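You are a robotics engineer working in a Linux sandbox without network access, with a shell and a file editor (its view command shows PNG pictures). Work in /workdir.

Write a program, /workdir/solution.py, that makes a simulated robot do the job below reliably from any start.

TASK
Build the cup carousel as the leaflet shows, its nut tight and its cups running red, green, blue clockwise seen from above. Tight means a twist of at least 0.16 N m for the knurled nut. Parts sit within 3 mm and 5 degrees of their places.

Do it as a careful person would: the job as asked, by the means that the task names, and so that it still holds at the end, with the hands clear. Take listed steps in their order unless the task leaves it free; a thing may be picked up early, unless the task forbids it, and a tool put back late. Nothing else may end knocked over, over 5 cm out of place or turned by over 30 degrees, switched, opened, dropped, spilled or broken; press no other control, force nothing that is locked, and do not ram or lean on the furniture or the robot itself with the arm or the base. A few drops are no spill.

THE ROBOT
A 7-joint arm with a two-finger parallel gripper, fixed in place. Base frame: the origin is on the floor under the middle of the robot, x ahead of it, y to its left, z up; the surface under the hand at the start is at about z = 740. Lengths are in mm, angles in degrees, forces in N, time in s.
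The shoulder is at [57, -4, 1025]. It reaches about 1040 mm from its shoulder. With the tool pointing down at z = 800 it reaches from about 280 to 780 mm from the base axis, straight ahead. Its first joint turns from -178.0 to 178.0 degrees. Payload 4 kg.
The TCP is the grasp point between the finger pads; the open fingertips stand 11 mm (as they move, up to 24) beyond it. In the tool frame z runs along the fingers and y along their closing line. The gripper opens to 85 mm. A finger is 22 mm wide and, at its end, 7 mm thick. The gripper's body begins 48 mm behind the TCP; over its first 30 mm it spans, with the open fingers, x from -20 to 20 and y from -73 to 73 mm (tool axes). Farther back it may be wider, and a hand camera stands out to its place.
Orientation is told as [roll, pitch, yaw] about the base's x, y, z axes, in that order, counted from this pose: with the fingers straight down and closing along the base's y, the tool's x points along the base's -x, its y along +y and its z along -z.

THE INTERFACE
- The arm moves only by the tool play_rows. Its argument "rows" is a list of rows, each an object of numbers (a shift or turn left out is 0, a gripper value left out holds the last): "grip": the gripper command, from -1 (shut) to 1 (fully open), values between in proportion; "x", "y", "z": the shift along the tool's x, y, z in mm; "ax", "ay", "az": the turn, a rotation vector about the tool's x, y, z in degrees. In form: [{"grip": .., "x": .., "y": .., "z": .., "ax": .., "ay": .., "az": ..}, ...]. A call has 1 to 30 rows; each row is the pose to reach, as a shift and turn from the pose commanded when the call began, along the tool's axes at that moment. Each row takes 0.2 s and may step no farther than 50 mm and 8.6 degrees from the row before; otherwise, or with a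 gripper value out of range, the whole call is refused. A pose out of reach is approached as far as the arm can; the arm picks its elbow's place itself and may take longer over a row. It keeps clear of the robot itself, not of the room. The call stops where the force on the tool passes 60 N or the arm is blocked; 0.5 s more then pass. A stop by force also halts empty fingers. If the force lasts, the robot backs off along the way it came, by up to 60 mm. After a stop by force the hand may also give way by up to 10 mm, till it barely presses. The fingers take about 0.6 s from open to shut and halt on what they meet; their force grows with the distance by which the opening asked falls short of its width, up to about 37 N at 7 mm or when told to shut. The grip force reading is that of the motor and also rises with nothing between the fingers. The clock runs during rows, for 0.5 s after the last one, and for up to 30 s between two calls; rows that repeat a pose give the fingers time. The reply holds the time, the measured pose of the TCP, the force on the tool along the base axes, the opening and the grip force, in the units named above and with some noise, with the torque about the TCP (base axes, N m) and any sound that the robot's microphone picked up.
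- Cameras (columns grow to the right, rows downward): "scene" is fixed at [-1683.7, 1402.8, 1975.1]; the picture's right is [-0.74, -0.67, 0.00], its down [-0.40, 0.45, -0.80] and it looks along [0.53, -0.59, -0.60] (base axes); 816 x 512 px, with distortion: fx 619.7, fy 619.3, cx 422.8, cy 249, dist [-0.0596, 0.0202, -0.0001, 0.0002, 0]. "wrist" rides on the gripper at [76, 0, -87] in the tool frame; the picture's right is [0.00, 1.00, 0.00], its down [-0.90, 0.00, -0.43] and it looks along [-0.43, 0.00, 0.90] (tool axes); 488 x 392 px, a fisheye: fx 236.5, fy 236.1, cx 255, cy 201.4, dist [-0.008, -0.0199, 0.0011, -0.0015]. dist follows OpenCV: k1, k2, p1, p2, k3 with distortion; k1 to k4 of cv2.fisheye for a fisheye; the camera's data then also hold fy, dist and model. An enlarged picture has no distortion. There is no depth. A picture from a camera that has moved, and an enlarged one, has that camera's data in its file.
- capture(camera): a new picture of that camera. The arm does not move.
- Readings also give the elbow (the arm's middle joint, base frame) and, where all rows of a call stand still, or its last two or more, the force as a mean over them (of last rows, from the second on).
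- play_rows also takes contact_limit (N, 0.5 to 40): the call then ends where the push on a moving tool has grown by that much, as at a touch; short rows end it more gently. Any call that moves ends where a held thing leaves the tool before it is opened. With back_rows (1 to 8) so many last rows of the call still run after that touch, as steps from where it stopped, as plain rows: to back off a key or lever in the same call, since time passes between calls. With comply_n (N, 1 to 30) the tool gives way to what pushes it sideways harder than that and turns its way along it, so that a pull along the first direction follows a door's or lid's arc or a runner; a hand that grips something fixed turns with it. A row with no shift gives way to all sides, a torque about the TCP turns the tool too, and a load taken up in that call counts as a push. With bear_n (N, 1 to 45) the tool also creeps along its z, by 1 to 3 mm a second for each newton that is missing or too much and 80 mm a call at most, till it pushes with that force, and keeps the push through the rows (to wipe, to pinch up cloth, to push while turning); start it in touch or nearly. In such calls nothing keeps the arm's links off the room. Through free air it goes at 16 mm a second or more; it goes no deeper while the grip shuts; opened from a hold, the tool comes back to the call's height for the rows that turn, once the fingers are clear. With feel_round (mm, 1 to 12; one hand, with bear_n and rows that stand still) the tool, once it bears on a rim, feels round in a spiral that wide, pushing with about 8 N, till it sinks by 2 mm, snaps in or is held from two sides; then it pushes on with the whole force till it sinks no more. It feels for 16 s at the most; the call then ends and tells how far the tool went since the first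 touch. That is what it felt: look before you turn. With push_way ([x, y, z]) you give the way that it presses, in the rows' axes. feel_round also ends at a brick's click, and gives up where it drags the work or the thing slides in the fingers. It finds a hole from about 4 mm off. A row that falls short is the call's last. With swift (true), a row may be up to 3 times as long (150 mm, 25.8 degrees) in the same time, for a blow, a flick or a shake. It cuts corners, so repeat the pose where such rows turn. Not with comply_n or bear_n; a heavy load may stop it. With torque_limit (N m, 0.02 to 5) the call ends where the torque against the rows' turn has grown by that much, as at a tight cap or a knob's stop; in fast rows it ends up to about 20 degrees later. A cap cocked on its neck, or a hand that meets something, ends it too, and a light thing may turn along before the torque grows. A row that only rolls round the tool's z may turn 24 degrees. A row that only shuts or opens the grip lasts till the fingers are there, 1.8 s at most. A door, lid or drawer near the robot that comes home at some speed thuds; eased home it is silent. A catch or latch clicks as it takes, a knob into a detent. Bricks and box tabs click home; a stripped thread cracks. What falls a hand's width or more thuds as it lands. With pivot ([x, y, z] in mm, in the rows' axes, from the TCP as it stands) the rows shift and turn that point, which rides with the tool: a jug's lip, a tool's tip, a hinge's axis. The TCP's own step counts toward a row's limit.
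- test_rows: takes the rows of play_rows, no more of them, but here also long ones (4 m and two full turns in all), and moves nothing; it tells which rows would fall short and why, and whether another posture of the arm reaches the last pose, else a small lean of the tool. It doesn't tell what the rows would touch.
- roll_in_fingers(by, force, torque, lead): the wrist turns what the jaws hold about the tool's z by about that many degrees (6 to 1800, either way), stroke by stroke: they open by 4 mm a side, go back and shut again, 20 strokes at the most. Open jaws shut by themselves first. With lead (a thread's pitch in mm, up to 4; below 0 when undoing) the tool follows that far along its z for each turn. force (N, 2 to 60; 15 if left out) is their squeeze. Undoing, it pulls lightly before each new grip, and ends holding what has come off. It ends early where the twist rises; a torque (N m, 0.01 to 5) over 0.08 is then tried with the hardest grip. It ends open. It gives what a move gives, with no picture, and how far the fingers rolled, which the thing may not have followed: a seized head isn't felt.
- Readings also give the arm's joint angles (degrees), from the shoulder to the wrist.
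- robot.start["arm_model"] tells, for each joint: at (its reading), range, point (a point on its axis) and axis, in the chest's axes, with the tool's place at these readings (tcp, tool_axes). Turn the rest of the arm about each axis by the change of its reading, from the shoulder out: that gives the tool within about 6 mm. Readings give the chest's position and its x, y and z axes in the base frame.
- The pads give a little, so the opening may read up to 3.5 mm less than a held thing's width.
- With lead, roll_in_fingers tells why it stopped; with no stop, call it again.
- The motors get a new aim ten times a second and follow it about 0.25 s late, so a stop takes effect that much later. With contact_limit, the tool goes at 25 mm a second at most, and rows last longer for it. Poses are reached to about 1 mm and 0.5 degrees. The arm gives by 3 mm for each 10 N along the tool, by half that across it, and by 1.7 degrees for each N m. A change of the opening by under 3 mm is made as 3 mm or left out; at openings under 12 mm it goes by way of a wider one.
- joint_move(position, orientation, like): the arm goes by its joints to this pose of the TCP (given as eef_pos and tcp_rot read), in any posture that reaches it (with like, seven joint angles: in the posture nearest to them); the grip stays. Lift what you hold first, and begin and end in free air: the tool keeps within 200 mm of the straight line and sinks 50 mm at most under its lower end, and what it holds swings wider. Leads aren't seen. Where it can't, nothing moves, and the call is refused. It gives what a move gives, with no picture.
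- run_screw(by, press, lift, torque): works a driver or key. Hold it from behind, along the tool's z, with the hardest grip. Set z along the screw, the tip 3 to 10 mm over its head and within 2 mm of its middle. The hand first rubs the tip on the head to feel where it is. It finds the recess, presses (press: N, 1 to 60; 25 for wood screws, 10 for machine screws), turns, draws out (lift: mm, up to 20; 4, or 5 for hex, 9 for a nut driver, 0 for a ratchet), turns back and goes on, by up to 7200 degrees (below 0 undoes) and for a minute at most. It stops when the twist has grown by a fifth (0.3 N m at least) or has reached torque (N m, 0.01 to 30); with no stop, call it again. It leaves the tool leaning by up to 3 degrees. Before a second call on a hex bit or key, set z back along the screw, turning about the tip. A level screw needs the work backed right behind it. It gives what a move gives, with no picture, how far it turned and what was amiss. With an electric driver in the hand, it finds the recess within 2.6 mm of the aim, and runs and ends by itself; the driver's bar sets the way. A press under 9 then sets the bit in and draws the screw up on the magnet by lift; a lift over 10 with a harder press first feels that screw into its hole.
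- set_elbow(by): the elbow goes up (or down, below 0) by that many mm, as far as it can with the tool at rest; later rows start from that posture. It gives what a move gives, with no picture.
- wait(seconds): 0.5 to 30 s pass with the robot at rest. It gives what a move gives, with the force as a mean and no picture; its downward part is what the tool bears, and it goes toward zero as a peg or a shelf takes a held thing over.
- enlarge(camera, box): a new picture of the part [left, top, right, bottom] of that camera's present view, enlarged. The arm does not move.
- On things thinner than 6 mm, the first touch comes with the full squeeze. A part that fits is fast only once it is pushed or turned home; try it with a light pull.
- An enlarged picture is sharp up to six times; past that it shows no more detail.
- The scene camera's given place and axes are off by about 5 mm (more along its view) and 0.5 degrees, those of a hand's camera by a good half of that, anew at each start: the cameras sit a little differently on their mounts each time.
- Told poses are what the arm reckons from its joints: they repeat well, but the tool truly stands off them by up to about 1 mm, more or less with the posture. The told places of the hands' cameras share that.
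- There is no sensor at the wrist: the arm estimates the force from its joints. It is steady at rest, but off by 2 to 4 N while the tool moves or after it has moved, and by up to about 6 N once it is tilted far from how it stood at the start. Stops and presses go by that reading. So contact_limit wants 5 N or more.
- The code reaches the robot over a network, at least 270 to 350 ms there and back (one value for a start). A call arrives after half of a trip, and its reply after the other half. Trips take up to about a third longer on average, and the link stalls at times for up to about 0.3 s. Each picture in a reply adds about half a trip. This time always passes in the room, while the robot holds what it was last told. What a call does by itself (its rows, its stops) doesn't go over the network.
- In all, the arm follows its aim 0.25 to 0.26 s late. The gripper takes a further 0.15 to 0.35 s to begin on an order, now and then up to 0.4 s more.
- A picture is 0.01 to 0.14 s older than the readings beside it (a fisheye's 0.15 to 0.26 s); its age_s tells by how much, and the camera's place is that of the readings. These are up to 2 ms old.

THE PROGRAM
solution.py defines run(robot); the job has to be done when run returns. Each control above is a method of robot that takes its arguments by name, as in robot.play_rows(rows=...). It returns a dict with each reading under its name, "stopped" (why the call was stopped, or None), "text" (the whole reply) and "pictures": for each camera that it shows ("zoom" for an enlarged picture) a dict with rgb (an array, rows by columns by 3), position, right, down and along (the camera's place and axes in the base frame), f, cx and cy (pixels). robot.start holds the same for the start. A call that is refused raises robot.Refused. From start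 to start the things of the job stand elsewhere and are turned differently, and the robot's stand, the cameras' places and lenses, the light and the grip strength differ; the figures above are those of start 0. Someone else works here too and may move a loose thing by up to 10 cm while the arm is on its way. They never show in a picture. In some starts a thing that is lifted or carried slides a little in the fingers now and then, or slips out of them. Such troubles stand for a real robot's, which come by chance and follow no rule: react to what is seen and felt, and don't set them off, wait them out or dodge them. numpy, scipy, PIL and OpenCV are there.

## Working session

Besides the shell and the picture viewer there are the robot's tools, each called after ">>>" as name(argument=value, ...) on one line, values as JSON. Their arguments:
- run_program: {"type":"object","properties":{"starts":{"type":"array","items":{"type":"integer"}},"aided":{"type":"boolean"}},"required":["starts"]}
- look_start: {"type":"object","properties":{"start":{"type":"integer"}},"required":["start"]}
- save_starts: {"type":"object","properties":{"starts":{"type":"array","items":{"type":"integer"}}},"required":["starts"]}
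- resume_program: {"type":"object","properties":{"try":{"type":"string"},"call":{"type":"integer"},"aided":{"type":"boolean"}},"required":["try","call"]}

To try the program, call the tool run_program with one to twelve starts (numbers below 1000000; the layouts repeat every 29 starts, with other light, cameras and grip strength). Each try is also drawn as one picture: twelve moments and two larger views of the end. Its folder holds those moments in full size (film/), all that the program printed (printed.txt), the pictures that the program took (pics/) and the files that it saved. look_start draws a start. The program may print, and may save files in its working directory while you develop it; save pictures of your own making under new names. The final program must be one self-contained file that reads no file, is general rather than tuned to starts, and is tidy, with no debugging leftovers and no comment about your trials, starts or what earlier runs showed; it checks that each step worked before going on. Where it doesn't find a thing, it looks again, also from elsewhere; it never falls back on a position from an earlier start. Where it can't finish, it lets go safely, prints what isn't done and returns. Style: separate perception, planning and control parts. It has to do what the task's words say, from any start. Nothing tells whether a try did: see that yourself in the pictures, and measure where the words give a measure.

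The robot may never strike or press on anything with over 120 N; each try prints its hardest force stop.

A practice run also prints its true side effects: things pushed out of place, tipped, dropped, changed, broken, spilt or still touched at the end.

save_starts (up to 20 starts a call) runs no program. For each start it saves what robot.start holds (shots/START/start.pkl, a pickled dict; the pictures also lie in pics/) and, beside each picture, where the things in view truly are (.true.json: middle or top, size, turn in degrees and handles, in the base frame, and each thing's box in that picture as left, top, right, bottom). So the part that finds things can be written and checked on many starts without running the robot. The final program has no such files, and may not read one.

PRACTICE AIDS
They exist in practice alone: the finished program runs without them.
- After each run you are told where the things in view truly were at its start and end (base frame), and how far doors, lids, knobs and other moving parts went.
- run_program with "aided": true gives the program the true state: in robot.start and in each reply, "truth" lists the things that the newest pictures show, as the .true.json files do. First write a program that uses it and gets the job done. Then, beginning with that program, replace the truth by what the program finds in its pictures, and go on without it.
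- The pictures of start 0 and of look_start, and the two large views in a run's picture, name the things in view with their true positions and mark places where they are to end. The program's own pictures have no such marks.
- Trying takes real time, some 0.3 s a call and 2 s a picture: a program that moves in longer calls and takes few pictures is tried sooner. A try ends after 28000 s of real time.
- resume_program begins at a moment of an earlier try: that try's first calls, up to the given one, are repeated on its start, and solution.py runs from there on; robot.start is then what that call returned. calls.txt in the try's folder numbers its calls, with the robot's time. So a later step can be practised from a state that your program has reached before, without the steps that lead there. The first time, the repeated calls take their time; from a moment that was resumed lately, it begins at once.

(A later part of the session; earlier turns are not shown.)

```bash
cd /workdir && cat src/3_planning.py src/4_control.py
```

```text
# ======================================================================================
# Planning
# ======================================================================================

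TRAVEL_HEIGHT = 115.0   # fingertips above the table when the empty hand travels
CLEAR_HEIGHT = 335.0    # and when it has to clear the leaflet as well
LOOK_BACK = 95.0        # how far behind a grip the hand stands to look
TILTS = (0, 8, 15, 22, 30, 38, 45, 52, 60)      # of grips with which a part can be stood up
ODD_TILTS = (75, 90, -52, -60, -75, -90)        # and of those with which it can only be laid down


def hand_rotation(heading, tilt):
    """The camera's side of the hand faces `heading`, and the fingers lean that way by `tilt`."""
    return turn((heading + 180) * UP) @ turn([0, tilt, 0]) @ FINGERS_DOWN


def heading_of(rotation):
    return bearing(rotation[:, 1]) + 90


def excess(value, limit):
    return max(0.0, value - limit)


class Reach:
    """What the arm can do with its elbow up."""

    def __init__(self, start):
        model = start["arm_model"]
        joints = np.array(model["point"])
        self.shoulder = start["chest position"] + np.r_[joints[0, :2], joints[1, 2]]
        self.upper_arm = np.linalg.norm(joints[3] - joints[1])
        self.forearm = np.linalg.norm(joints[5] - joints[3])
        self.hand = np.linalg.norm(model["tcp"] - joints[5])
        self.span = self.upper_arm + self.forearm

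    def azimuth(self, point):
        return bearing(point - self.shoulder)

    def wrist(self, tool):
        return tool.p - self.hand * tool.axis - self.shoulder

    def joints(self, tool):
        """Rough joint angles, with the elbow straight above the line from shoulder to wrist."""
        wrist = self.wrist(tool)
        a, b, c = self.upper_arm, self.forearm, min(np.linalg.norm(wrist), self.span - 0.1)
        rise = np.arctan2(wrist[2], np.hypot(*wrist[:2]))
        upper = rise + np.arccos(np.clip((a * a + c * c - b * b) / (2 * a * c), -1, 1))
        fore = rise - np.arccos(np.clip((b * b + c * c - a * a) / (2 * b * c), -1, 1))
        out = level(bearing(wrist))
        side, along = np.cross(UP, out), np.cos(fore) * out + np.sin(fore) * UP
        hinge = np.cross(along, tool.axis)
        roll = np.arctan2(np.cross(side, hinge) @ along, side @ hinge)
        spin = np.arctan2(np.cross(hinge, -tool.R[:, 1]) @ tool.axis, hinge @ -tool.R[:, 1])
        bend = np.arccos(np.clip(along @ tool.axis, -1, 1))
        return np.r_[bearing(wrist), np.degrees([np.pi / 2 - upper, 0, upper - fore, -roll, bend, -spin])]

    def strain(self, tool):
        """0 for an easy pose; it grows toward the joints' limits and the straight wrist."""
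        stretch = np.linalg.norm(self.wrist(tool))
        *_, roll, bend, spin = self.joints(tool)
        return (0.3 * excess(stretch, self.span - 25) + 10 * excess(stretch, self.span - 11)
                + excess(280, stretch) + 0.4 * excess(25, bend) + excess(bend, 108)
                + 0.2 * excess(abs(roll), 75) + excess(abs(spin), 145))

    def within(self, tool):
        """The pose, drawn toward the shoulder if it is beyond easy reach."""
        wrist = self.wrist(tool)
        furthest = np.sqrt((self.span - 14) ** 2 - wrist[2] ** 2)
        return tool.shifted(-excess(np.hypot(*wrist[:2]), furthest) * level(bearing(wrist)))

    def blend(self, a, b, share):
        """A pose between two others; the hand turns the way that its last joint allows."""
        headings = [self.azimuth(t.p) + wrap(heading_of(t.R) - self.azimuth(t.p)) for t in (a, b)]
        rests = [turn(-heading * UP) @ t.R for heading, t in zip(headings, (a, b))]
        rest = turn(share * turn_vector(rests[1] @ rests[0].T)) @ rests[0]
        heading = headings[0] + share * (headings[1] - headings[0])
        return Pose(a.p + share * (b.p - a.p), turn(heading * UP) @ rest)


def solids_of(part, pose):
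    """Upright cylinders that enclose the part, as rows of x, y, radius and the height of the top."""
    sine, solids = np.sin(np.radians(pose.lean)), []
    for radius, height in part.solids:
        middle = pose.apply([0, 0, height / 2])
        top = middle[2] + abs(pose.axis[2]) * height / 2 + sine * radius
        solids.append((middle[0], middle[1], np.hypot(radius, sine * height / 2), top))
    return solids


def overlaps(points, obstacles, margin):
    """How deep each point lies in each obstacle, from the side and from above."""
    obstacles = np.reshape(obstacles, (-1, 4))
    sideways = obstacles[:, 2] + margin - apart(points[..., None, :], obstacles[:, :2])
    return sideways, obstacles[:, 3] + margin - points[..., None, 2]


def intrusion(points, obstacles, margin):
    return float(np.minimum(*overlaps(points, obstacles, margin)).max(initial=0))


def lift_needed(points, obstacles, margin):
    sideways, above = overlaps(points, obstacles, margin)
    return float(np.where(sideways > 0, above, 0).max(initial=0))


def grip_on(part, place, heading, tilt):
    """The tool pose for a grip about the part's axis, the fingers closing across their lean.

    A tilt below 0 stands for the like grip from the part's other end.
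    """
    place, tilt = (turned_over(part, place), -tilt) if tilt < 0 else (place, tilt)
    sine, cosine = np.sin(np.radians(tilt)), np.cos(np.radians(tilt))
    pinch = np.array([-min(6.0, 20 * sine), 0, tip_reach(part.grip_width) - 4])
    height = part.grip_low + 4 * cosine + (FINGER_HALF_WIDTH + pinch[0]) * sine
    rotation = turn_onto(UP, place.axis) @ hand_rotation(heading, tilt)
    return Pose(place.p + (BALL.radius if part is BALL else height) * place.axis - rotation @ pinch, rotation)


def easiest_heading(reach, part, place, tilt, obstacles):
    """(cost, heading) of the best way to hold the part at this place with this tilt."""
    azimuth, hand = reach.azimuth(place.p), hand_points(part.grip_width + 14)

    def cost(offset):
        tool = grip_on(part, place, azimuth + offset, tilt)
        points = tool.apply(hand)
        # The leaflet stands behind the parts and leans back.
        overhang = ((points - place.p) @ level(azimuth) - 0.5 * (points[:, 2] - TABLE_Z)).max()
        return (reach.strain(tool) + reach.strain(tool.shifted(50 * UP - 10 * level(azimuth)))
                + 4 * intrusion(points, obstacles, 6) + 0.5 * intrusion(points, obstacles, 14)
                + 10 * excess(TABLE_Z + 2, points[:, 2].min())
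                + 0.2 * excess(overhang, 20) + 0.02 * abs(offset)), azimuth + offset

    return min(map(cost, range(-135, 136, 15)))


def plan_grip(reach, part, place, obstacles, goal=None, tilts=TILTS):
    """(cost, heading, tilt) of a grip that also serves for setting the part down at `goal`."""
    options = []
    for tilt in tilts:
        cost, heading = easiest_heading(reach, part, place, tilt, obstacles)
        if goal is not None:
            cost += easiest_heading(reach, part, Pose(goal), tilt, [])[0]
        cost += (0.3 if part is BALL else 0.1) * abs(tilt) + (0 if tilt in TILTS else 25)
        options.append((cost, heading, tilt))
    return min(options)


def room_for_fingers(foot, obstacles):
    """A small shift of the grip on a ball, away from whatever the ball has rolled against."""
    beside = [solid for solid in obstacles if solid[3] > foot[2] + BALL.grip_low]
    shifts = [np.zeros(3), *(4 * level(np.arange(0.0, 360, 15)))]
    return min(shifts, key=lambda shift: max(0.0, overlaps(foot + shift, beside, 16)[0].max(initial=0)))


def tool_for(held, foot, rotation):
    """The tool pose, near this rotation, that has the held part upright with its foot there."""
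    rotation = turn_onto(rotation @ held.axis, UP) @ rotation
    return Pose(foot - rotation @ held.p, rotation)


def raised(reach, tool, height=TRAVEL_HEIGHT):
    """The pose lifted until all of the hand is this high above the table."""
    lowest = tool.apply(hand_points(0))[:, 2].min()
    return reach.within(tool.shifted(excess(TABLE_Z + height, lowest) * UP))


def relaxed(reach, tool, spin):
    """The pose high above the table with the fingers straight down and the last joint half unwound."""
    rotation = turn(-spin / 2 * UP) @ turn_onto(tool.axis, -UP) @ tool.R
    return raised(reach, Pose(tool.p, rotation), CLEAR_HEIGHT)


def overview(reach, azimuth, distance=390, tilt=30):
    """A high pose from which the camera sees a wide stretch of the table."""
    spot = np.r_[reach.shoulder[:2], TABLE_Z + CLEAR_HEIGHT + 25] + distance * level(azimuth)
    return Pose(spot, hand_rotation(azimuth, tilt))


def plan_look(reach, target, distance, offset=0):
    """A pose from which the camera looks down on the target, leaning only as far as need be."""
    def option(tilt):
        rotation = hand_rotation(reach.azimuth(target) + offset, tilt)
        wanted = Pose(target - distance * rotation[:, 2], rotation)
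        pose = reach.within(wanted)
        return reach.strain(pose) + 0.3 * apart(pose.p, wanted.p) + 0.2 * tilt, tilt, pose

    return min(option(tilt) for tilt in (TILTS if offset == 0 else (0,)))[2]


def plan_search(reach, start, table):
    """Spots of the table to look round for something that has rolled away, the nearest first."""
    spots = level_grid(np.r_[start[:2], TABLE_Z], 390, 130).reshape(-1, 3)
    open_table = table.covers(spots[:, None] + 110 * level(np.arange(0.0, 360, 20))).mean(1) > 0.5
    spots = spots[(apart(spots, start) < 1) | (open_table & (apart(spots, reach.shoulder) < reach.span + 20))]
    return spots[np.argsort(apart(spots, start), kind="stable")]


def plan_travel(reach, start, end):
    """Way of the empty hand: up, across above everything on the table, and down."""
    if apart(start.p, end.p) < 12 and np.linalg.norm(turn_vector(start.R.T @ end.R)) < 20:
        return [end]
    first, last = raised(reach, start), raised(reach, end)
    return [reach.within(reach.blend(first, last, share)) for share in np.linspace(0, 1, 25)] + [end]


def plan_carry(reach, start, end, part, held, obstacles, table):
    """Way of the hand with a part: low over bare table, and over other things only if need be."""
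    rim = part.radius * level(np.arange(0.0, 360, 15))
    load = np.vstack([rim, 0.7 * rim[::2], 0.35 * rim[::4], np.zeros((1, 3))])
    hand = hand_points(part.grip_width)
    shares = np.linspace(0, 1, 31)
    straight = [reach.blend(start, end, share) for share in shares]
    feet = np.array([tool.apply(held.p) for tool in straight])
    across = level(bearing(feet[-1] - feet[0]) + 90)

    def route(bulge, peak):
        aside = bulge * np.interp(shares, [0, peak, 1], [0, 1, 0])[:, None] * across
        tools = [tool.shifted(shift - (foot[2] - TABLE_Z) * UP) for tool, shift, foot in zip(straight, aside, feet)]
        under = np.array([tool.apply(held.p) + load for tool in tools])
        heights = np.array([lift_needed(np.vstack([tool.apply(hand), points]), obstacles, 7)
                            for tool, points in zip(tools, under)])
        unknown = ~table.covers(under).all(1)
        stretches = np.array([np.linalg.norm(reach.wrist(tool)) for tool in tools])
        too_far = np.maximum(stretches - (reach.span - 14), 0) + np.maximum(280 - stretches, 0)
        steps = np.r_[0, apart(under[1:, -1], under[:-1, -1])]
        cost = steps @ (1 + heights / 8 + 30 * unknown + 20 * too_far)
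        return float(cost), tools, np.maximum(heights, 8 + 12 * unknown)

    detours = [(0, 0.5)] + [(bulge, peak) for bulge in (-120, -80, -40, 40, 80, 120) for peak in (0.3, 0.7)]
    _, tools, heights = min((route(*detour) for detour in detours), key=lambda item: item[0])
    heights[0] = max(heights[0], feet[0, 2] - TABLE_Z + 6)
    heights[-1] = max(heights[-1], feet[-1, 2] - TABLE_Z)
    heights = np.max([heights, np.r_[heights[1:], 0], np.r_[0, heights[:-1]]], axis=0)
    step = max(apart(feet[0], feet[-1]) / len(shares), 1.0)
    ramps = heights - 1.5 * step * np.abs(np.arange(len(shares))[:, None] - np.arange(len(shares)))
    return [tool.shifted(height * UP) for tool, height in zip(tools, ramps.max(1))] + [end]


def plan_swing(reach, start, end, height):
    """Way of the hand with a part that it turns as it goes: up to this height, across and down."""
    first, last = (tool.shifted((height - tool.p[2]) * UP) for tool in (start, end))
    return [reach.within(reach.blend(first, last, share)) for share in np.linspace(0, 1, 25)] + [end]


def plan_lying(reach, part, held, tilt, spot, obstacles):
    """The tool pose that has the held part on its side at `spot`, ready for a grip that stands it up."""
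    def option(offset):
        rotation = hand_rotation(reach.azimuth(spot) + offset, abs(tilt) - 90)
        tool = Pose(spot + part.radius * UP - rotation @ held.apply(part.height / 2 * UP), rotation)
        next_grip = plan_grip(reach, part, tool @ held, obstacles, None, TILTS[-1:])[0]
        crowding = intrusion(tool.apply(hand_points(FULLY_OPEN)), obstacles, 8)
        return reach.strain(tool) + 4 * crowding + next_grip, offset, tool

    return min(map(option, (-120, -105, -90, -75, -60, 60, 75, 90, 105, 120)))[2]


def plan_parking(reach, part, foot, obstacles, table):
    """A bare spot on the table near `foot`, if possible within reach from straight above."""
    spots = level_grid(np.r_[foot[:2], TABLE_Z], 420, 10).reshape(-1, 3)
    rim = level(np.arange(0.0, 360, 30))
    clearance = -overlaps(spots, obstacles, part.radius)[0].max(1)
    free = (clearance > 4) & table.covers(spots) & table.covers(spots[:, None] + (part.radius + 4) * rim).all(1)
    if not free.any():
        raise GiveUp("there is no free spot to set the %s down" % part.name)
    near_edge = ~table.covers(spots[:, None] + (part.radius + 25) * rim)
    distance = apart(spots, reach.shoulder)
    cost = (apart(spots, foot) + 15 * np.maximum(30 - clearance, 0) + 40 * near_edge.sum(1)
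            + 5 * np.maximum(distance - (reach.span - 50), 0) + 5 * np.maximum(420 - distance, 0))
    return spots[free][cost[free].argmin()]


def plan_drag(reach, foot, obstacles, table):
    """A short shift over bare table that brings the base's stud within easy reach from above."""
    def cost(shift):
        spot = foot + shift
        stud = grip_on(NUT, Pose(spot + STUD_TOP * UP), reach.azimuth(spot), 0)
        crowding = overlaps(spot, obstacles, TURNTABLE.radius + 3)[0].max(initial=0)
        off_table = ~table.covers(spot + 0.8 * BASE.radius * level(np.arange(0.0, 360, 30)))
        return reach.strain(stud) + 20 * crowding + 30 * off_table.sum() + 0.05 * np.linalg.norm(shift)

    shifts = [length * level(reach.azimuth(foot) + offset)
              for length in range(15, 46, 10) for offset in range(120, 241, 15)]
    best = min(shifts, key=cost)
    return best if cost(best) < cost(np.zeros(3)) - 10 else None


def plan_pockets(reach, pockets, contents):
    """The pockets for red, green and blue. The list runs counter-clockwise, so they count down."""
    def merit(red):
        right = sum(contents[red - turn] is cup for turn, cup in enumerate(CUPS))
        return right, apart(pockets[red], reach.shoulder)

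    red = max(range(3), key=merit)
    return [(red - turn) % 3 for turn in range(3)]


# ======================================================================================
# Control
# ======================================================================================

ROW_TIME = 0.2


class Arm:
    """Moves the arm in base-frame poses and watches what it holds."""

    def __init__(self, robot):
        self.robot, self.reading = robot, robot.start
        self.reach = Reach(robot.start)
        self.aim = self.pose
        self.grip = 1.0             # the last gripper command
        self.load_width = None      # the width of what the fingers should be holding

    @property
    def pose(self):
        rotation = Rotation.from_euler("xyz", self.reading["tcp_rot"], degrees=True).as_matrix()
        return Pose(self.reading["eef_pos"], rotation @ FINGERS_DOWN)

    @property
    def gap(self):
        return self.reading["finger_gap"]

    def holds(self, width):
        return -4.5 < self.gap - width < 2.5 and self.reading["finger_force"] > 5

    def call(self, control, **arguments):
        """Runs a control that moves the arm; tells whether it was stopped on the way."""
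        self.reading = getattr(self.robot, control)(**arguments)
        stopped = bool(self.reading["stopped"])
        if stopped or "out of reach" in self.reading["text"] or control not in ("play_rows", "wait"):
            self.aim = self.pose
        if self.load_width is not None and not self.holds(self.load_width):
            if abs(self.gap - self.load_width) < 8:
                self.reading = self.robot.play_rows(rows=[{"grip": self.grip}])
            if not self.holds(self.load_width):
                self.load_width, self.aim = None, self.pose
                raise Trouble("a part slipped out of the fingers")
        return stopped

    def play(self, poses, **options):
        back, rows = self.aim.inverse(), []
        for pose in poses:
            step = back @ pose
            values = np.r_[step.p, turn_vector(step.R)].tolist()
            rows.append(dict(zip(("x", "y", "z", "ax", "ay", "az"), values)))
        self.aim = poses[-1]
        return self.call("play_rows", rows=rows, **options)

    def follow(self, path, speed, touch=None):
        """Goes through the poses, easing in and out; tells whether it was stopped on the way."""
        path = [self.aim] + list(path)
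        spans = [max(np.linalg.norm(b.p - a.p) / speed, np.linalg.norm(turn_vector(a.R.T @ b.R)) / 26, 1e-6)
                 for a, b in zip(path, path[1:])]
        times = np.r_[0, np.cumsum(spans)]

        def pose_at(time):
            i = min(np.searchsorted(times, time, "right") - 1, len(spans) - 1)
            share, a, b = (time - times[i]) / spans[i], path[i], path[i + 1]
            return Pose(a.p + share * (b.p - a.p), a.R @ turn(share * turn_vector(a.R.T @ b.R)))

        calls = int(np.ceil(times[-1] / (28 * ROW_TIME)))
        rows = max(2, int(np.ceil(times[-1] / calls / ROW_TIME)))
        shares = np.arange(1, rows + 1) / rows
        if touch is None:
            shares = shares * shares * (3 - 2 * shares)
        options = {} if touch is None else {"contact_limit": touch}
        for index in range(calls):
            poses = [pose_at((index + share) * times[-1] / calls) for share in shares]
            if self.play(poses + poses[-1:], **options):
                return True
        return False

    def move(self, path, speed=130):
        """Goes through free air and makes sure that it got there."""
        if self.follow(path, speed) or np.linalg.norm(self.pose.p - path[-1].p) > 5:
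            raise Blocked("the arm did not get to its place")
        # This keeps the record of the commanded pose from drifting away from the readings.
        self.aim = self.aim.nudged(0.4 * np.r_[self.pose.p - self.aim.p, turn_vector(self.pose.R @ self.aim.R.T)])

    def travel(self, pose):
        if self.is_tangled():
            self.untangle(self.reach.azimuth(pose.p))
        self.move(plan_travel(self.reach, self.aim, pose))

    def settle(self, pose, speed=40):
        """Moves to the pose and corrects until the hand stands close to it."""
        self.move([pose], speed)
        for _ in range(3):
            if apart(self.pose.p, pose.p) < 0.4:
                break
            self.move([pose], speed)

    def lower(self, pose, touch=7, speed=15):
        """Moves gently toward the pose until something is touched; tells how far short it ends."""
        for _ in range(4):
            height = self.pose.p[2]
            stopped = self.follow([pose], speed, touch)
            if not stopped or height - self.pose.p[2] < 1.5 or self.pose.p[2] - pose.p[2] < 5:
                break
        return self.pose.p[2] - pose.p[2]

    def set_gap(self, gap):
        self.load_width = None
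        if abs(gap - self.gap) < 1.5 and self.reading["finger_force"] < 2:
            return
        self.grip = float(np.clip(2 * gap / FULLY_OPEN - 1, -1, 1))
        self.call("play_rows", rows=[{"grip": self.grip}])

    def grasp(self, width, squeeze):
        before = self.gap
        self.set_gap(width - squeeze)
        if not self.holds(width):
            self.call("wait", seconds=0.5)
        if not self.holds(width):
            self.set_gap(before)
            raise Trouble("the fingers did not close on the part")
        self.load_width = width

    def turn_pressing(self, angle, push):
        """Turns clockwise about the upright tool axis while bearing down."""
        start, rows = self.aim, int(abs(angle) / 20)
        self.play([Pose(start.p, turn(-angle * row / rows * UP) @ start.R) for row in range(1, rows + 1)],
                  bear_n=push)
        self.aim = self.pose

    def screw(self, torque):
        """Rolls a nut down its thread, stroke by stroke; tells whether the twist rose to `torque`."""
        self.load_width = None
        self.call("roll_in_fingers", by=1800, force=15, torque=torque, lead=THREAD_PITCH)
        return "rose to the torque" in (self.reading["stopped"] or "")

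    def unscrew(self):
        """Rolls a nut back up its thread; tells whether it has come off."""
        self.call("roll_in_fingers", by=-1800, force=30, lead=-THREAD_PITCH)
        return self.holds(NUT.grip_width)

    def rise(self, height=TRAVEL_HEIGHT):
        """Lifts the hand as far toward this height as the arm can."""
        self.follow([raised(self.reach, self.aim, height)], 70)
        self.aim = self.pose

    def is_tangled(self):
        joints = self.reading["joint angles"]
        return abs(joints[2]) > 60 or abs(joints[4]) > 95 or joints[5] < 5 or abs(joints[6]) > 155

    def untangle(self, azimuth):
        """Brings the elbow up, with the hand high above everything on the table."""
        self.rise(180)
        self.follow([relaxed(self.reach, self.aim, self.reading["joint angles"][6])], 70)
        pose = overview(self.reach, azimuth)
        orientation = Rotation.from_matrix(pose.R @ FINGERS_DOWN).as_euler("xyz", degrees=True)
        self.call("joint_move", position=pose.p.tolist(), orientation=orientation.tolist(),
                  like=self.reach.joints(pose).tolist())
```

```bash
cd /workdir && sed -n 1,330p src/5_job.py
```

```text
# ======================================================================================
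# The job
# ======================================================================================

LOOSE_PARTS = (CAGE, REST, TURNTABLE, NUT) + CUPS
# Azimuths, distance from the shoulder and tilt of the overviews that make up a sweep.
SWEEPS = (((65, 35, 5, -25), 390, 30), ((-50, -20, 10, 40, 70, 100), 430, 12),
          ((90, 60, 30, 0, -30, -60), 470, 38))
# Turn of the hand, height and sideways shift of the views that calibrate the camera.
CALIBRATION_VIEWS = ((-60, 230, -70), (-120, 135, 0), (0, 140, -60), (120, 135, 0), (60, 230, 70), (0, 140, 60))
NUT_TORQUE = 0.3
MOST_STEPS, MOST_REPEATS = 70, 8


class Scout:
    """Takes the camera to where it is needed and keeps track of where things are."""

    def __init__(self, robot, arm):
        self.robot, self.arm, self.reach = robot, arm, arm.reach
        self.camera = WristCamera(robot.start["pictures"]["wrist"], arm.pose)
        self.table = self.mirror = None
        self.loose = {}         # part -> pose, for what is not yet fixed on the carousel
        self.lost = None        # a loose part that has to be looked for
        self.spare_balls = []   # feet of the balls on the rest
        self.board = []         # the rest's exact shape, as solids
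        self.slips = []         # spots of the table over which a ball has slipped out, the latest first
        self.base = None        # the base's foot
        self.top, self.top_pose = BASE, None    # the uppermost disc on the spindle
        self.contents = []      # what sits in each of its holes or pockets

    # ---- pictures ----

    def picture(self, points):
        box = self.camera.box_around(self.arm.pose, points)
        return View(self.robot.enlarge(camera="wrist", box=box)["pictures"]["zoom"], self.camera, self.arm.gap)

    def look(self, foot, radius, height=0.0):
        rim = foot + radius * level(np.arange(0.0, 360, 20))
        return self.picture(np.vstack([rim, rim + height * UP]))

    def hover(self, target, distance, offset=0):
        self.arm.travel(plan_look(self.reach, target, distance, offset))
        self.arm.set_gap(FULLY_OPEN)

    def sweep(self, azimuths, distance, tilt):
        views = []
        for azimuth in azimuths:
            self.arm.travel(overview(self.reach, azimuth, distance, tilt))
            window = [(-56, -19, 100), (56, -19, 100), (0, -101, 100), (0, 23, 100)]
            views.append(self.picture((self.arm.pose @ self.camera.on_tool).apply(window)))
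        return views

    def circle(self, spot):
        """Views of a spot on the table from three sides."""
        views = []
        for offset in (-80, 0, 80):
            self.hover(spot, 200, offset)
            views.append(self.look(spot, 170))
        return views

    # ---- getting ready ----

    def survey(self):
        """Finds the base, the bare table round it and all loose parts."""
        views = []
        for sweep in SWEEPS:
            views += self.sweep(*sweep)
            self.base = best_place(views, BASE)
            if self.base is None:
                continue
            self.camera.white = table_colour(min(views, key=lambda view: apart(view.middle, self.base)), self.base)
            self.table = TableMap(views, self.base)
            self.table.add(self.base, BASE.radius + 20)
            for part in LOOSE_PARTS:
                self.note(part, best_place(views, part, self.table))
            if len(self.loose) == len(LOOSE_PARTS):
                return
        missing = [part.name for part in LOOSE_PARTS if part not in self.loose]
        raise Trouble("not found: " + (BASE.name if self.base is None else ", ".join(missing)))

    def calibrate(self):
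        """Learns how the camera sits on the hand by looking at the base from several sides."""
        views, feet = [], []
        for offset, distance, aside in CALIBRATION_VIEWS:
            self.hover(self.base + aside * level(self.reach.azimuth(self.base) + offset + 90), distance, offset)
            view = self.look(self.base, BASE.radius + 25, 20)
            pose = locate(view, BASE, feet[-1] if feet else self.base, 20, (RACE,), SHIFTING)
            if pose is not None:
                views.append(view)
                feet.append(pose.p)
        if len(views) < len(CALIBRATION_VIEWS) - 1:
            raise Trouble("the base was not where it had been seen")
        correction, base, misfit = calibrate(views, feet)
        if misfit > 0.8:
            raise Trouble("the views of the base disagree")
        self.camera.correction, self.base = correction, base

    # ---- loose parts ----

    def note(self, part, foot):
        if foot is not None:
            self.loose[part] = Pose([*foot[:2], TABLE_Z])
            self.table.add(foot, part.radius + 12)

    def refresh(self, view):
        """Follows the loose parts in this view that have been moved."""
        for part, pose in self.loose.items():
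            if on_table(pose) and view.sees(pose.p + part.radius * level(np.arange(0.0, 360, 45))).all():
                near = best_place([view], part, None, pose.p, part.radius + 20 if part is REST else 15)
                self.note(part, best_place([view], part, self.table, pose.p, 170) if near is None else near)

    def search_upright(self, part, last):
        """Where an upright part is that was at `last`: nearby, or else anywhere on the table."""
        self.hover(last, 240)
        foot = best_place([self.look(last, 220)], part, self.table, last, 200)
        for sweep in SWEEPS:
            if foot is None:
                foot = best_place(self.sweep(*sweep), part, self.table, last, 500)
        return foot

    def find(self, part):
        """The pose of a part that has been moved or has fallen."""
        last = self.loose[part]
        for index, spot in enumerate(plan_search(self.reach, last.p, self.table)):
            views = self.circle(spot)
            for view, cup in product(views, CUPS if part is NUT else ()):
                view.cover(cup, self.loose[cup])     # a cup's dark inside looks like the nut
            pose = locate_fallen(views, part, spot)
            if pose is not None:
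                # The nut's two faces look alike, so it is taken to face as it last did.
                return turned_over(part, pose) if part is NUT and pose.axis @ last.axis < 0 else pose
            foot = self.search_upright(part, spot) if index == 0 else None
            if foot is not None:
                return Pose(foot)
        raise GiveUp("the %s cannot be found" % part.name)

    def find_spare_balls(self):
        """Looks where the rest is and which balls still lie on it."""
        for _ in range(3):
            last = self.loose[REST].p
            self.hover(last, 150)
            self.refresh(self.look(last, 160))
            view = self.look(last, 90, 30)
            rest = best_place([view], REST, None, last, 100)
            if rest is not None and apart(rest, last) < 25:
                break
            self.note(REST, self.search_upright(REST, last))
        rest = self.loose[REST].p
        self.spare_balls = locate_balls(view, rest + BALL_ON_REST * UP, 65)
        cells = level_grid(rest + REST.far_edge * UP, REST.radius, 5).reshape(-1, 3)
        self.board = [(x, y, 2.5, z) for x, y, z in cells[shows_wood(view, cells)]]
        if self.mirror is None and self.spare_balls:
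            self.mirror = BallMirror(view, self.spare_balls)

    def find_stray_ball(self, everywhere):
        """The foot of a ball that lies neither in the cage nor in the rest, or None."""
        if self.mirror is None:
            return None
        known = self.spare_balls + list(self.sockets)
        spots = self.slips + [self.loose[REST].p, self.base]
        spots += list(plan_search(self.reach, spots[0], self.table)[1:] if everywhere else [])
        supports = ((self.seat(CAGE) + CAGE.far_edge * UP, CAGE.radius),
                    (self.base + BASE.far_edge * UP, BASE.radius),
                    (self.loose[REST].p + REST.far_edge * UP, REST.radius))
        for spot in spots:
            views = self.circle(spot)
            for middle, half in ((spot, 200),) + supports:
                foot = self.mirror.locate(views, middle, half, 0.55, known)
                if foot is not None:
                    return foot
        return None

    def look_again(self, part, place):
        """The pose of a part on the table or of a ball in the rest as seen from close by, or None."""
        if part is BALL and abs(place.p[2] - TABLE_Z - BALL_ON_REST) < 0.5:
            return next(map(Pose, locate_balls(self.look(place.p, 24, 20), place.p, 6)), None)
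        if part is not BALL and on_table(place):
            return locate(self.look(place.p, part.radius + 14, part.height), part, place.p, 6)
        return place

    # ---- the carousel ----

    def seat(self, part, place=None):
        """Where the part's foot belongs: on the spindle's axis, or at the given place."""
        return np.r_[(self.base if place is None else place)[:2], TABLE_Z + SEAT[part]]

    @property
    def sockets(self):
        if not self.top.sockets:
            return np.zeros((0, 3))
        return self.top_pose.apply([(ring.x, ring.y, 0) for ring in self.top.sockets])

    def is_on_stud(self, part):
        pose = self.loose[part]
        return part is NUT and apart(pose.p, self.base) < 3 and pose.lean < 8

    def misplaced(self):
        """A part that has been let go, but is neither on the table nor where it belongs."""
        return next((part for part, pose in self.loose.items()
                     if not (on_table(pose) or part in self.contents or self.is_on_stud(part))), None)

    def inspect(self):
        """Looks how far the carousel has got."""
        self.hover(self.seat(self.top), 150)
        view = self.look(self.base, TURNTABLE.radius + 18, SEAT[self.top] + 30)
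        following = CAGE if self.top is BASE else TURNTABLE
        seated = following in self.loose and locate_seated(view, following, self.seat(following), 4)
        if seated:
            self.top, self.top_pose, self.contents = following, seated, []
            del self.loose[following]
        pose = locate(view, self.top, self.seat(self.top), 15)
        if pose is not None and self.top.sockets:
            pose = locate_sockets(view, self.top, pose)
        if pose is None:
            self.lost = self.misplaced()
            self.find_carousel()
            raise Trouble("the carousel was not where it had been seen")
        self.base, self.top_pose = self.seat(BASE, pose.p), pose
        if self.top is CAGE:
            self.contents = [BALL if holds_ball(view, hole) else None for hole in self.sockets]
        elif self.top is TURNTABLE:
            self.contents = [self.cup_in(view, pocket) for pocket in self.sockets]
        self.lost = self.misplaced()

    def cup_in(self, view, pocket):
        for cup in CUPS:
            pose = locate_seated(view, cup, self.seat(cup, pocket))
            if pose is not None:
                self.loose[cup] = pose
                return cup
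        return None

    def find_carousel(self):
        """Follows the carousel, with all that is on it, if it has been moved."""
        part = TURNTABLE if self.top is TURNTABLE else BASE
        foot = self.search_upright(part, self.seat(part))
        if foot is not None:
            shift = self.seat(BASE, foot) - self.base
            self.base = self.base + shift
            self.table.add(self.base, BASE.radius + 20)
            self.top_pose = self.top_pose and self.top_pose.shifted(shift)
            self.loose = {part: pose if on_table(pose) else pose.shifted(shift) for part, pose in self.loose.items()}

    def obstacles(self, but):
        """Everything else that stands on the table, as solids; for a ball, the rest in detail."""
        stack = [BASE, CAGE, TURNTABLE]
        fixed = stack[:stack.index(self.top) + 1] + ([] if NUT in self.loose else [NUT])
        things = [(part, Pose(self.seat(part))) for part in fixed] + list(self.loose.items())
        things = [(part, pose) for part, pose in things if part is not (REST if but is BALL else but)]
        things += [(BALL, Pose(self.seat(BALL, hole))) for hole, part in zip(self.sockets, self.contents)
                   if part is BALL]
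        things += [(BALL, Pose(foot)) for foot in self.spare_balls if but is BALL]
        solids = [solid for part, pose in things for solid in solids_of(part, pose)]
        return solids + self.board if but is BALL else solids


class Handler:
    """Picks parts up, carries them and sets them down."""

    def __init__(self, arm, scout):
        self.arm, self.scout, self.reach = arm, scout, arm.reach
        self.part = self.held = None        # what is held, and its pose in the tool frame
        self.tilt = self.origin = None      # the grip's tilt, and where the part was taken from

    @property
    def load(self):
        return self.arm.pose @ self.held

    def pick(self, part, goal, tilts=TILTS):
        """Takes a part from the table with a grip that suits the goal."""
        arm, scout = self.arm, self.scout
        for _ in range(3):
            last = scout.loose[part]
            _, heading, tilt = plan_grip(self.reach, part, last, scout.obstacles(part), goal, tilts)
            grip = grip_on(part, last, heading, tilt)
            arm.travel(self.reach.within(grip.shifted(-LOOK_BACK * grip.axis + 25 * np.sin(np.radians(tilt)) * UP)))
            arm.set_gap(FULLY_OPEN)
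            scout.refresh(scout.look(last.p, 160))
            if apart(scout.loose[part].p, last.p) > 15:
                continue
            place = locate(scout.look(last.p, part.radius + 22, part.height), part, scout.loose[part].p)
            if place is None:
                break
            _, heading = easiest_heading(self.reach, part, place, tilt, scout.obstacles(part))
            if self.take(part, place, heading, tilt):
                return
        scout.lost = part
        raise Trouble("the %s is not where it was" % part.name)

    def take(self, part, place, heading, tilt, aside=0.0):
        """Closes in on a part and grips it; tells whether it was still there."""
        arm = self.arm
        grip = grip_on(part, place.shifted(aside), heading, tilt)
        back = (part.height - part.grip_low + 14) / min(grip.axis[2], -0.5) * grip.axis
        arm.travel(grip.shifted(back + 25 * UP))
        arm.set_gap(part.grip_width + 14)
        arm.move([grip.shifted(back)], 60)
        place = self.scout.look_again(part, place)
        if place is None:
            return False
        grip = grip_on(part, place.shifted(aside), heading, tilt)
        arm.move([grip.shifted(back)], 40)
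        if arm.lower(grip, speed=22) > 2.5:
            self.scout.lost = part if part in self.scout.loose else None
            raise Trouble("the fingers met something on the way down to the %s" % part.name)
        arm.grasp(part.grip_width, 5 if part in CUPS else part.grip_width)
        held = arm.pose.inverse() @ place
        self.part, self.held, self.tilt, self.origin = part, held.shifted([0, -held.p[1], 0]), tilt, place.p
        return True

    def upright_at(self, foot, heading=None):
        """The tool pose for setting the held part down at `foot`; by default, the easiest."""
        if heading is None:
            _, heading = easiest_heading(self.reach, self.part, Pose(foot), self.tilt, self.scout.obstacles(self.part))
        return tool_for(self.held, foot, hand_rotation(heading, self.tilt))

    def carry(self, foot, height, heading=None):
        """Brings the held part, upright, to this height above `foot`."""
        end = self.upright_at(foot, heading).shifted(height * UP)
        obstacles = self.scout.obstacles(self.part)
        path = plan_carry(self.reach, self.arm.aim, end, self.part, self.held, obstacles, self.scout.table)
        self.arm.move(path[:1], 40)
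        self.arm.move(path[1:], 40 if self.part is BALL else 70)

    def check_grip(self):
        """Measures how the part sits in the fingers."""
        view = self.scout.look(self.load.p, self.part.radius + 13, self.part.height)
        held = locate_held(view, self.part, self.held)
```

```bash
cd /workdir && sed -n 330,610p src/5_job.py; cat dev/debug.py; cat dev/plan_small.py; cat dev/off.py
```

```text
        held = locate_held(view, self.part, self.held)
        if held is None:
            raise Trouble("the %s does not sit in the fingers as it should" % self.part.name)
        self.held = held

    def check_target(self, foot):
        """Measures afresh, with the hand in place, where this spot on the carousel is."""
        scout = self.scout
        view = scout.look(scout.seat(scout.top), scout.top.radius + 10, 10)
        view.cover(self.part, view.tool @ self.held)
        pose = confirm_sockets(view, scout.top, scout.top_pose)
        if pose is None:
            raise Trouble("the carousel is not where it was")
        return (pose @ scout.top_pose.inverse()).apply(foot)

    def holding_at(self, foot):
        return tool_for(self.held, foot, self.arm.aim.R)

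    def set_onto(self, foot, entry, touch=7, speed=10):
        """Lowers the part from `entry` above `foot` until it bears; tells how far above it stays."""
        self.arm.settle(self.holding_at(foot + entry * UP))
        return self.arm.lower(self.holding_at(foot - 3 * UP), touch, speed) - 3

    def release(self, extra=12):
        """Opens the fingers, notes where the part is left, and backs away."""
        part, self.part = self.part, None
        if part in self.scout.loose:
            self.scout.loose[part] = self.load
        self.arm.set_gap(part.grip_width + extra)
        self.arm.move([self.arm.aim.shifted(-20 * self.arm.aim.axis + 25 * UP)], 50)

    def park(self):
        """Stands the held part on a free spot of the table; a ball goes back where it lay.

        If the grip does not allow that, the part is laid on its side, where a second grip will.
        """
        arm, scout, part, load = self.arm, self.scout, self.part, self.load
        upright = self.tilt in TILTS
        obstacles = scout.obstacles(part)
        spot = self.origin if part is BALL else plan_parking(self.reach, part, load.p, obstacles, scout.table)
        end = self.upright_at(spot) if upright else plan_lying(self.reach, part, self.held, self.tilt, spot, obstacles)
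        if load.lean > 6:
            height = TABLE_Z + 135 + part.radius * np.sin(np.radians(load.lean))
            path = plan_swing(self.reach, arm.aim, end.shifted(16 * UP), height)
            arm.move(path[:1], 30)
            arm.move(path[1:], 60)
        else:
            self.carry(spot, 16)
        arm.lower(end.shifted(-3 * UP), 6)
        self.release()
        if part in scout.loose and upright:
            scout.note(part, spot)
        scout.lost = None if upright else part

    def after_slip(self):
        """Leaves the place where a part has slipped out, so that it can be looked for."""
        self.scout.lost = self.part if self.part in self.scout.loose else None
        if self.part is BALL:
            self.scout.slips.insert(0, np.r_[self.load.p[:2], TABLE_Z])
        self.arm.follow([self.arm.aim.shifted(15 * UP)], 30)
        self.release(0)

    def let_go(self):
        """Ends with empty hands: what is held is lowered until it rests on something."""
        if self.arm.load_width is not None:
            self.arm.lower(self.arm.pose.shifted((TABLE_Z - 3 - self.load.p[2]) * UP), 6)
            self.release()
        self.arm.rise(200)


class Builder:
    """The steps of the leaflet; a look at the carousel after each one tells which comes next."""

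    def __init__(self, robot):
        self.arm = Arm(robot)
        self.reach, self.scout = self.arm.reach, Scout(robot, self.arm)
        self.hand = Handler(self.arm, self.scout)
        self.ready = self.base_drawn = self.nut_tight = False

    def draw_base_closer(self, shift):
        """Slides the base over the table by its spindle."""
        arm, scout = self.arm, self.scout
        _, heading, tilt = plan_grip(self.reach, BASE, Pose(scout.base), scout.obstacles(BASE))
        if not self.hand.take(BASE, Pose(scout.base), heading, tilt):
            raise Trouble("the base is no longer there")
        self.base_drawn = True
        arm.follow([arm.aim.shifted(shift)], 15)
        scout.base = scout.seat(BASE, self.hand.load.p)
        self.hand.release(20)

    def mount_disc(self, part):
        """Slides the cage or the turntable down the spindle."""
        hand, seat = self.hand, self.scout.seat(part)
        hand.pick(part, seat)
        hand.carry(seat, STUD_TOP - SEAT[part] + 11)
        hand.check_grip()
        if hand.set_onto(seat, STUD_TOP - SEAT[part] + 3, 9, 15) > 3:
            raise Trouble("the %s stuck above its seat" % part.name)
        hand.release()

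    def take_ball(self, holes):
        """Takes a ball that has strayed, or else one from the rest; tells which hole it is for."""
        scout = self.scout
        scout.find_spare_balls()
        spare = scout.spare_balls
        foot = scout.find_stray_ball(everywhere=not spare) if len(spare) < len(holes) else None
        if foot is None and not spare:
            raise GiveUp("a ball cannot be found")
        if foot is None:
            foot = spare.pop(int(apart(spare, scout.base).argmin()))
        obstacles = scout.obstacles(BALL)
        hole, aside = max(holes, key=lambda hole: apart(hole, foot)), room_for_fingers(foot, obstacles)
        _, heading, tilt = plan_grip(self.reach, BALL, Pose(foot + aside), obstacles, hole)
        if not self.hand.take(BALL, Pose(foot), heading, tilt, aside):
            raise Trouble("the ball is no longer there")
        return hole

    def mount_ball(self):
        scout, hand = self.scout, self.hand
        hole = self.take_ball([scout.seat(BALL, hole) for hole, part in zip(scout.sockets, scout.contents)
                               if part is None])
        hand.carry(hole, 16)
        hole = hand.check_target(hole)
        self.arm.move([hand.holding_at(hole + 11 * UP)], 40)
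        self.arm.lower(hand.holding_at(hole + 3 * UP), 6)
        hand.release(8)

    def put_nut_on_stud(self, heading):
        scout, hand = self.scout, self.hand
        stud = scout.base + STUD_TOP * UP
        if plan_grip(self.reach, NUT, scout.loose[NUT], scout.obstacles(NUT), None, (0,))[0] > 60:
            hand.pick(NUT, None)
            hand.park()
        hand.pick(NUT, stud, (0,))
        hand.carry(stud, 10, heading)
        hand.check_grip()
        above = hand.set_onto(hand.check_target(stud) - 2 * UP, 5, 6, 6)
        if above > 2.7:
            raise Trouble("the nut stuck above the stud")
        if above < -1.7:
            hand.park()
            scout.loose[NUT], scout.lost = turned_over(NUT, scout.loose[NUT]), NUT
            raise Trouble("the nut finds no thread this way up")

    def mount_nut(self):
        """Starts the nut on its thread and rolls it down until it is tight."""
        arm, scout, hand = self.arm, self.scout, self.hand
        heading = self.reach.azimuth(scout.base) + 120
        if not scout.is_on_stud(NUT):
            self.put_nut_on_stud(heading)
        else:
            hand.take(NUT, Pose(scout.loose[NUT].p), heading, 0)
        arm.turn_pressing(240, 5)
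        tight, above = False, np.inf
        for _ in range(6):
            if not tight and above > -2:
                tight = arm.screw(NUT_TORQUE)
                above = hand.load.p[2] - scout.seat(NUT)[2]
        if tight and above > 3 and any(arm.unscrew() for _ in range(4)):
            arm.load_width = NUT.grip_width
            raise Trouble("the nut jammed on its thread")
        hand.release()
        if not tight or above > 3:
            scout.lost = NUT
            raise Trouble("the nut did not come tight on its seat")
        self.nut_tight = True
        del scout.loose[NUT]

    def mount_cup(self, cup, index):
        hand = self.hand
        pocket = self.scout.seat(cup, self.scout.sockets[index])
        hand.pick(cup, pocket)
        hand.carry(pocket, 16)
        hand.check_grip()
        if hand.set_onto(hand.check_target(pocket), 8, 6, 8) > 2.5:
            raise Trouble("the %s stuck above its pocket" % cup.name)
        hand.release()

    def retrieve(self, part):
        """Finds a part and, unless it stands there already, stands it on the table."""
        scout = self.scout
        pose = scout.loose[part] = scout.find(part)
        if on_table(pose) or scout.is_on_stud(part):
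            scout.note(part, pose.p if on_table(pose) else None)
            scout.lost = None
            return
        cost, heading, tilt = plan_grip(self.reach, part, pose, scout.obstacles(part), None, TILTS + ODD_TILTS)
        if cost > 200:
            raise Trouble("the %s lies where the fingers cannot get at it" % part.name)
        self.hand.take(part, pose, heading, tilt)
        self.hand.park()

    def next_step(self):
        """The first step that the carousel still lacks, as a function, or None."""
        scout = self.scout
        if scout.lost is not None:
            return lambda: self.retrieve(scout.lost)
        if scout.top is BASE:
            shift = None if self.base_drawn else plan_drag(self.reach, scout.base, scout.obstacles(BASE), scout.table)
            return lambda: self.mount_disc(CAGE) if shift is None else self.draw_base_closer(shift)
        if scout.top is CAGE:
            return self.mount_ball if None in scout.contents else lambda: self.mount_disc(TURNTABLE)
        if not self.nut_tight:
            return self.mount_nut
        for cup, index in zip(CUPS, plan_pockets(self.reach, scout.sockets, scout.contents)):
            if cup in scout.contents and scout.contents[index] is not cup:
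                return lambda: self.retrieve(cup)
            if cup not in scout.contents:
                return lambda: self.mount_cup(cup, index)
        return None

    def recover(self, trouble):
        """Frees the hand after a step went wrong."""
        arm, hand = self.arm, self.hand
        arm.aim = arm.pose
        if hand.part is not None and arm.load_width is None:
            hand.after_slip()
        elif hand.part is not None:
            hand.park()
        arm.rise()
        if isinstance(trouble, Blocked):
            arm.untangle(self.reach.azimuth(arm.pose.p))

    def advance(self):
        """Does the next step; tells whether there was none left."""
        if not self.ready:
            self.scout.survey()
            self.scout.calibrate()
            self.scout.find_spare_balls()
            self.ready = True
        if self.scout.lost is None:
            self.scout.inspect()
        step = self.next_step()
        if step is not None:
            step()
        return step is None

    def build(self):
        trouble, repeats = None, Counter()
        for _ in range(MOST_STEPS):
            try:
                if trouble is not None:
                    self.recover(trouble)
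                    trouble = None
                if self.advance():
                    return
            except Trouble as error:
                trouble = error
                repeats[str(error)] += 1
                if repeats[str(error)] > MOST_REPEATS:
                    raise GiveUp(str(error))
                print("Trying again: %s." % error)
        raise GiveUp("too many attempts failed")

    def undone(self):
        top, contents = self.scout.top, self.scout.contents
        done = {"ball cage": top is not BASE, "balls": top is TURNTABLE or contents.count(BALL) == 6,
                "turntable": top is TURNTABLE, "nut": self.nut_tight, **{cup.name: cup in contents for cup in CUPS}}
        return [name for name in done if not done[name]]


def run(robot):
    builder = Builder(robot)
    try:
        builder.build()
        print("The carousel is built.")
    except (GiveUp, robot.Refused) as reason:
        print("Stopped: %s. Not done: %s." % (reason, ", ".join(builder.undone()) or "the last check"))
    try:
        builder.hand.let_go()
    except (Trouble, robot.Refused) as reason:
        print("The hand could not be taken clear: %s." % reason)


# ---- development layer ----
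import pickle as _pk, traceback as _tb, time as _tm
_L = open("log.txt", "w")
def LOG(*a):
    print(*[np.round(x, 2).tolist() if isinstance(x, np.ndarray) else round(x, 2) if isinstance(x, float) else x for x in a], file=_L, flush=True)
def _ps(p): return "None" if p is None else "%s lean %.1f" % (np.round(p.p, 2).tolist(), p.lean)
class _Rob:
    def __init__(s, r): s.r = r; s.start = r.start; s.Refused = r.Refused; s.n = 0; s.k = 0; s.truth = None
    def __getattr__(s, name):
        def f(**k):
            import inspect
            who = "<".join(fr.function for fr in inspect.stack(0)[1:9] if fr.function not in ("call", "play", "follow", "picture", "<lambda>", "advance", "build", "run", "_run", "w", "<module>"))
            if name == "play_rows" and _INJ.get("armed") and who.startswith("move<carry") and "park" not in who and len(k["rows"]) > 9:
                at = max(2, int(_INJ.pop("armed") * len(k["rows"]))); rows = [dict(r) for r in k["rows"][:at + 4]]
                for r_ in rows[at:]: r_["grip"] = 2 * (_B[0].arm.load_width + 9) / 85 - 1
                o = s.r.play_rows(rows=rows); s.n += 1
                LOG("#%d INJECTED drop of" % s.n, _B[0].hand.part.name, "row", at, "of", len(k["rows"]), o["eef_pos"])
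                k = dict(rows=[{"grip": _B[0].arm.grip}])
            o = getattr(s.r, name)(**k); s.n += 1
            if name == "enlarge":
                s.k += 1
                pic = dict(o["pictures"]["zoom"]); pic.pop("rgb")
                _META[s.n] = dict(pic=pic, gap=_B[0].arm.gap, corr=_B[0].scout.camera.correction.copy(), white=_B[0].scout.camera.white.copy(), who=who,
                                  base=_B[0].scout.base, load=None if _B[0].hand.part is None else (_B[0].hand.part.name, _B[0].hand.held.p, _B[0].hand.held.R), truth=o.get("truth"))
                cv2.imwrite("v%03d.png" % s.n, o["pictures"]["zoom"]["rgb"][..., ::-1])
                LOG("#%d" % s.n, "PIC", k["box"], who)
            else:
                kk = {a: (b if a != "rows" else len(b) if "grip" not in b[0] else b[0]) for a, b in k.items() if a not in ("position", "orientation", "like")}
                LOG("#%d" % s.n, o.get("clock"), name[:4], kk, o["eef_pos"], "F", o["contact_force"], "g", o["finger_gap"], o["finger_force"], "j", [round(j) for j in o["joint angles"]], (o["stopped"] or "")[:70], who)
                lines = [l for l in o["text"].split("\n") if l.split(":")[0] not in ("clock", "eef_pos", "tcp_rot", "contact_force", "ft_torque", "finger_gap", "finger_force", "joint angles", "elbow", "mean force", "chest position", "chest axes", "joints allow a turn about the tool's z of") and not l.startswith("stopped in row")]
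                if lines: LOG("    TEXT", lines, o["ft_torque"])
            return o
        return f
_META, _B, _INJ = {}, [], {}
exec(_PLAN_SRC)
_carry = Handler.carry
def carry(s, *a, **k):
    import inspect
    if inspect.stack(0)[1].function != "park":
        n = _INJ[s.part.name] = _INJ.get(s.part.name, 0) + 1
        _INJ["armed"] = inject(s.part.name, n, _INJ["rng"])
    try: return _carry(s, *a, **k)
    finally: _INJ.pop("armed", None)
Handler.carry = carry
_ml = BallMirror.locate
def _mloc(s, views, middle, half, least, known=()):
    r = _ml(s, views, middle, half, least, known)
    LOG("    mirror", middle, half, r, None if r is None else float(s.likeness(views, r[None])[0])); return r
BallMirror.locate = _mloc
def _wrap(name, show):
    f = globals()[name]
    def w(*a, **k):
        r = f(*a, **k)
        try: LOG("   ", name, show(r, *a, **k))
        except Exception as e: LOG("   ", name, "?", repr(e))
        return r
    globals()[name] = w
_wrap("fit", lambda r, v, rings, g, *a, **k: "r%.0f n%d %s d=%s q=%.2f" % (rings[0].radius, len(rings), _ps(r[0]), np.round(r[0].p - g.p, 2).tolist(), r[1]))
_wrap("calibrate", lambda r, *a: (np.round(r[0], 2).tolist(), np.round(r[1], 2).tolist(), round(r[2], 2)))
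_wrap("best_place", lambda r, v, p, *a: (p.name, None if r is None else np.round(r[:2]).tolist()))
_wrap("plan_grip", lambda r, re, p, *a: (p.name, np.round(r, 1).tolist()))
_wrap("plan_carry", lambda r, re, s, e, p, held, *a: [np.round(t.apply(held.p) - [0, 0, 740]).astype(int).tolist() for t in r[::5]])
_init = Builder.__init__
def _binit(s, r): _init(s, r); _B.append(s)
Builder.__init__ = _binit
_ns = Builder.next_step
def _next(s):
    r = _ns(s); LOG("=====", s.scout.top.name, "lost", s.scout.lost and s.scout.lost.name, [c and c.name for c in s.scout.contents], s.scout.base); return r
Builder.next_step = _next
_print, _TR = print, []
def print(*a, **k):
    if "file" not in k and str(a[0]).startswith("Trying again"): LOG("!!!!!", a[0][14:]); _TR.append(a[0][14:-1])
    else: _print(*a, **k)
_wrap("locate_held", lambda r, v, p, h: (p.name, "None" if r is None else "SLID %s turn %s" % (np.round(r.p - h.p, 1).tolist(), np.round(turn_vector(turn_onto(h.axis, r.axis)), 1).tolist())))
_wrap("locate_fallen", lambda r, v, p, spot: (p.name, np.round(spot).tolist(), _ps(r)))
_wrap("plan_drag", lambda r, *a: r)
_wrap("plan_parking", lambda r, *a: r)
_run = run
def run(robot):
    _INJ["rng"] = np.random.default_rng(int(abs(robot.start["eef_pos"][0] * 10 + robot.start["eef_pos"][1] * 1000)) + SEED)
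    r = _Rob(robot); t0 = _tm.process_time()
    try: _run(r)
    except Exception: print(_tb.format_exc()[-900:])
    _pk.dump(dict(meta=_META, lens={k: v for k, v in robot.start["pictures"]["wrist"].items()}, tool=(robot.start["eef_pos"], robot.start["tcp_rot"])), open("meta.pkl", "wb"))
    print(dict(Counter(_TR)), "calls", r.n, "pics", r.k, "clock", _B[0].arm.reading["clock"], "cpu %.0f" % (_tm.process_time() - t0))
SEED=3
def inject(name, n, rng):
    if "cup" in name: return rng.uniform(0.55, 0.8) if n <= 1 else None
    if name == "nut" and n == 1: return rng.uniform(0.7, 0.9)
"""offline access to the pictures of a run: from off import *; v=view('runs/010_start0',12)"""
import glob,pickle,os
exec("".join(open(f).read() for f in sorted(glob.glob('/workdir/src/[1-9]*.py'))))
_c={}
def meta(run):
    if run not in _c: _c[run]=pickle.load(open(run+'/meta.pkl','rb'))
    return _c[run]
def view(run,n):
    M=meta(run); m=M['meta'][n]
    tool=Pose(M['tool'][0],Rotation.from_euler('xyz',M['tool'][1],degrees=True).as_matrix()@FINGERS_DOWN)
    cam=WristCamera(M['lens'],tool); cam.correction=m['corr']; cam.white=m['white']
    v=View(dict(m['pic'],rgb=cv2.imread('%s/v%03d.png'%(run,n))[...,::-1].copy()),cam,m['gap']); v.m=m
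    return v
def draw(v,items,scale=1.5):
    im=cv2.resize(v.picture['rgb'][...,::-1],None,fx=scale,fy=scale,interpolation=cv2.INTER_CUBIC).copy()
    for rings,pose in items:
        P=pose.apply(ring_points(rings)[0]); s=v.sees(P)
        for q,k in zip(v.project(P),s): cv2.circle(im,tuple(int(round(x)) for x in (q+.5)*scale-.5),1,(0,255,0) if k else (0,0,255),-1)
    return im
def tile(ims,cols,size,out='/tmp/m.png'):
    a=[]
    for im in ims:
        s=size/max(im.shape[:2]); im=cv2.resize(im,None,fx=s,fy=s,interpolation=cv2.INTER_AREA)
        c=np.zeros((size,size,3),np.uint8); c[:im.shape[0],:im.shape[1]]=im[:size,:size]; a.append(c)
    while len(a)%cols: a.append(a[0]*0)
    cv2.imwrite(out,np.vstack([np.hstack(a[i:i+cols]) for i in range(0,len(a),cols)]))
np.set_printoptions(precision=2,suppress=True,linewidth=200)
```

```bash
cd /workdir && cat dev/exp_jam.py; ls runs | tail -20; grep -l "stuck above its seat" runs/019*/log.txt runs/020*/log.txt
```

```text
import numpy as np
from scipy.spatial.transform import Rotation
MODE="comply"
def run(robot):
    o=robot.start
    R=Rotation.from_euler("xyz",o["tcp_rot"],degrees=True).as_matrix()@np.diag([-1.,1,-1])
    down=R.T@np.array([0,0,-1.])
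    def show(t,o): print(t,o["eef_pos"],o["tcp_rot"],o["contact_force"],o["ft_torque"],o["finger_gap"],(o["stopped"] or "")[:110])
    show("start",o)
    d=o["eef_pos"][2]-810.5
    rows=[dict(zip("xyz",(down*d*k/14).tolist())) for k in range(1,15)]
    if MODE=="comply":
        o=robot.play_rows(rows=rows+rows[-1:],comply_n=2,contact_limit=14); show("comply",o)
    if MODE=="plain":
        o=robot.play_rows(rows=rows+rows[-1:],contact_limit=20); show("plain",o)
    if MODE=="feel":
        o=robot.play_rows(rows=[{"x":0}]*10,bear_n=12,push_way=down.tolist(),feel_round=2); show("feel",o); print(o["text"][-300:])
    show("wait",robot.wait(seconds=0.5))
019_start1007
019_start1008
019_start1009
019_start1010
019_start1011
020_start1012
020_start1013
020_start1014
020_start1015
020_start1016
020_start1017
020_start1018
020_start1019
020_start1020
020_start1021
020_start1022
020_start1023
021_start1019
022_start1019
023_start1014
runs/019_start1008/log.txt
runs/020_start1014/log.txt
runs/020_start1019/log.txt
```

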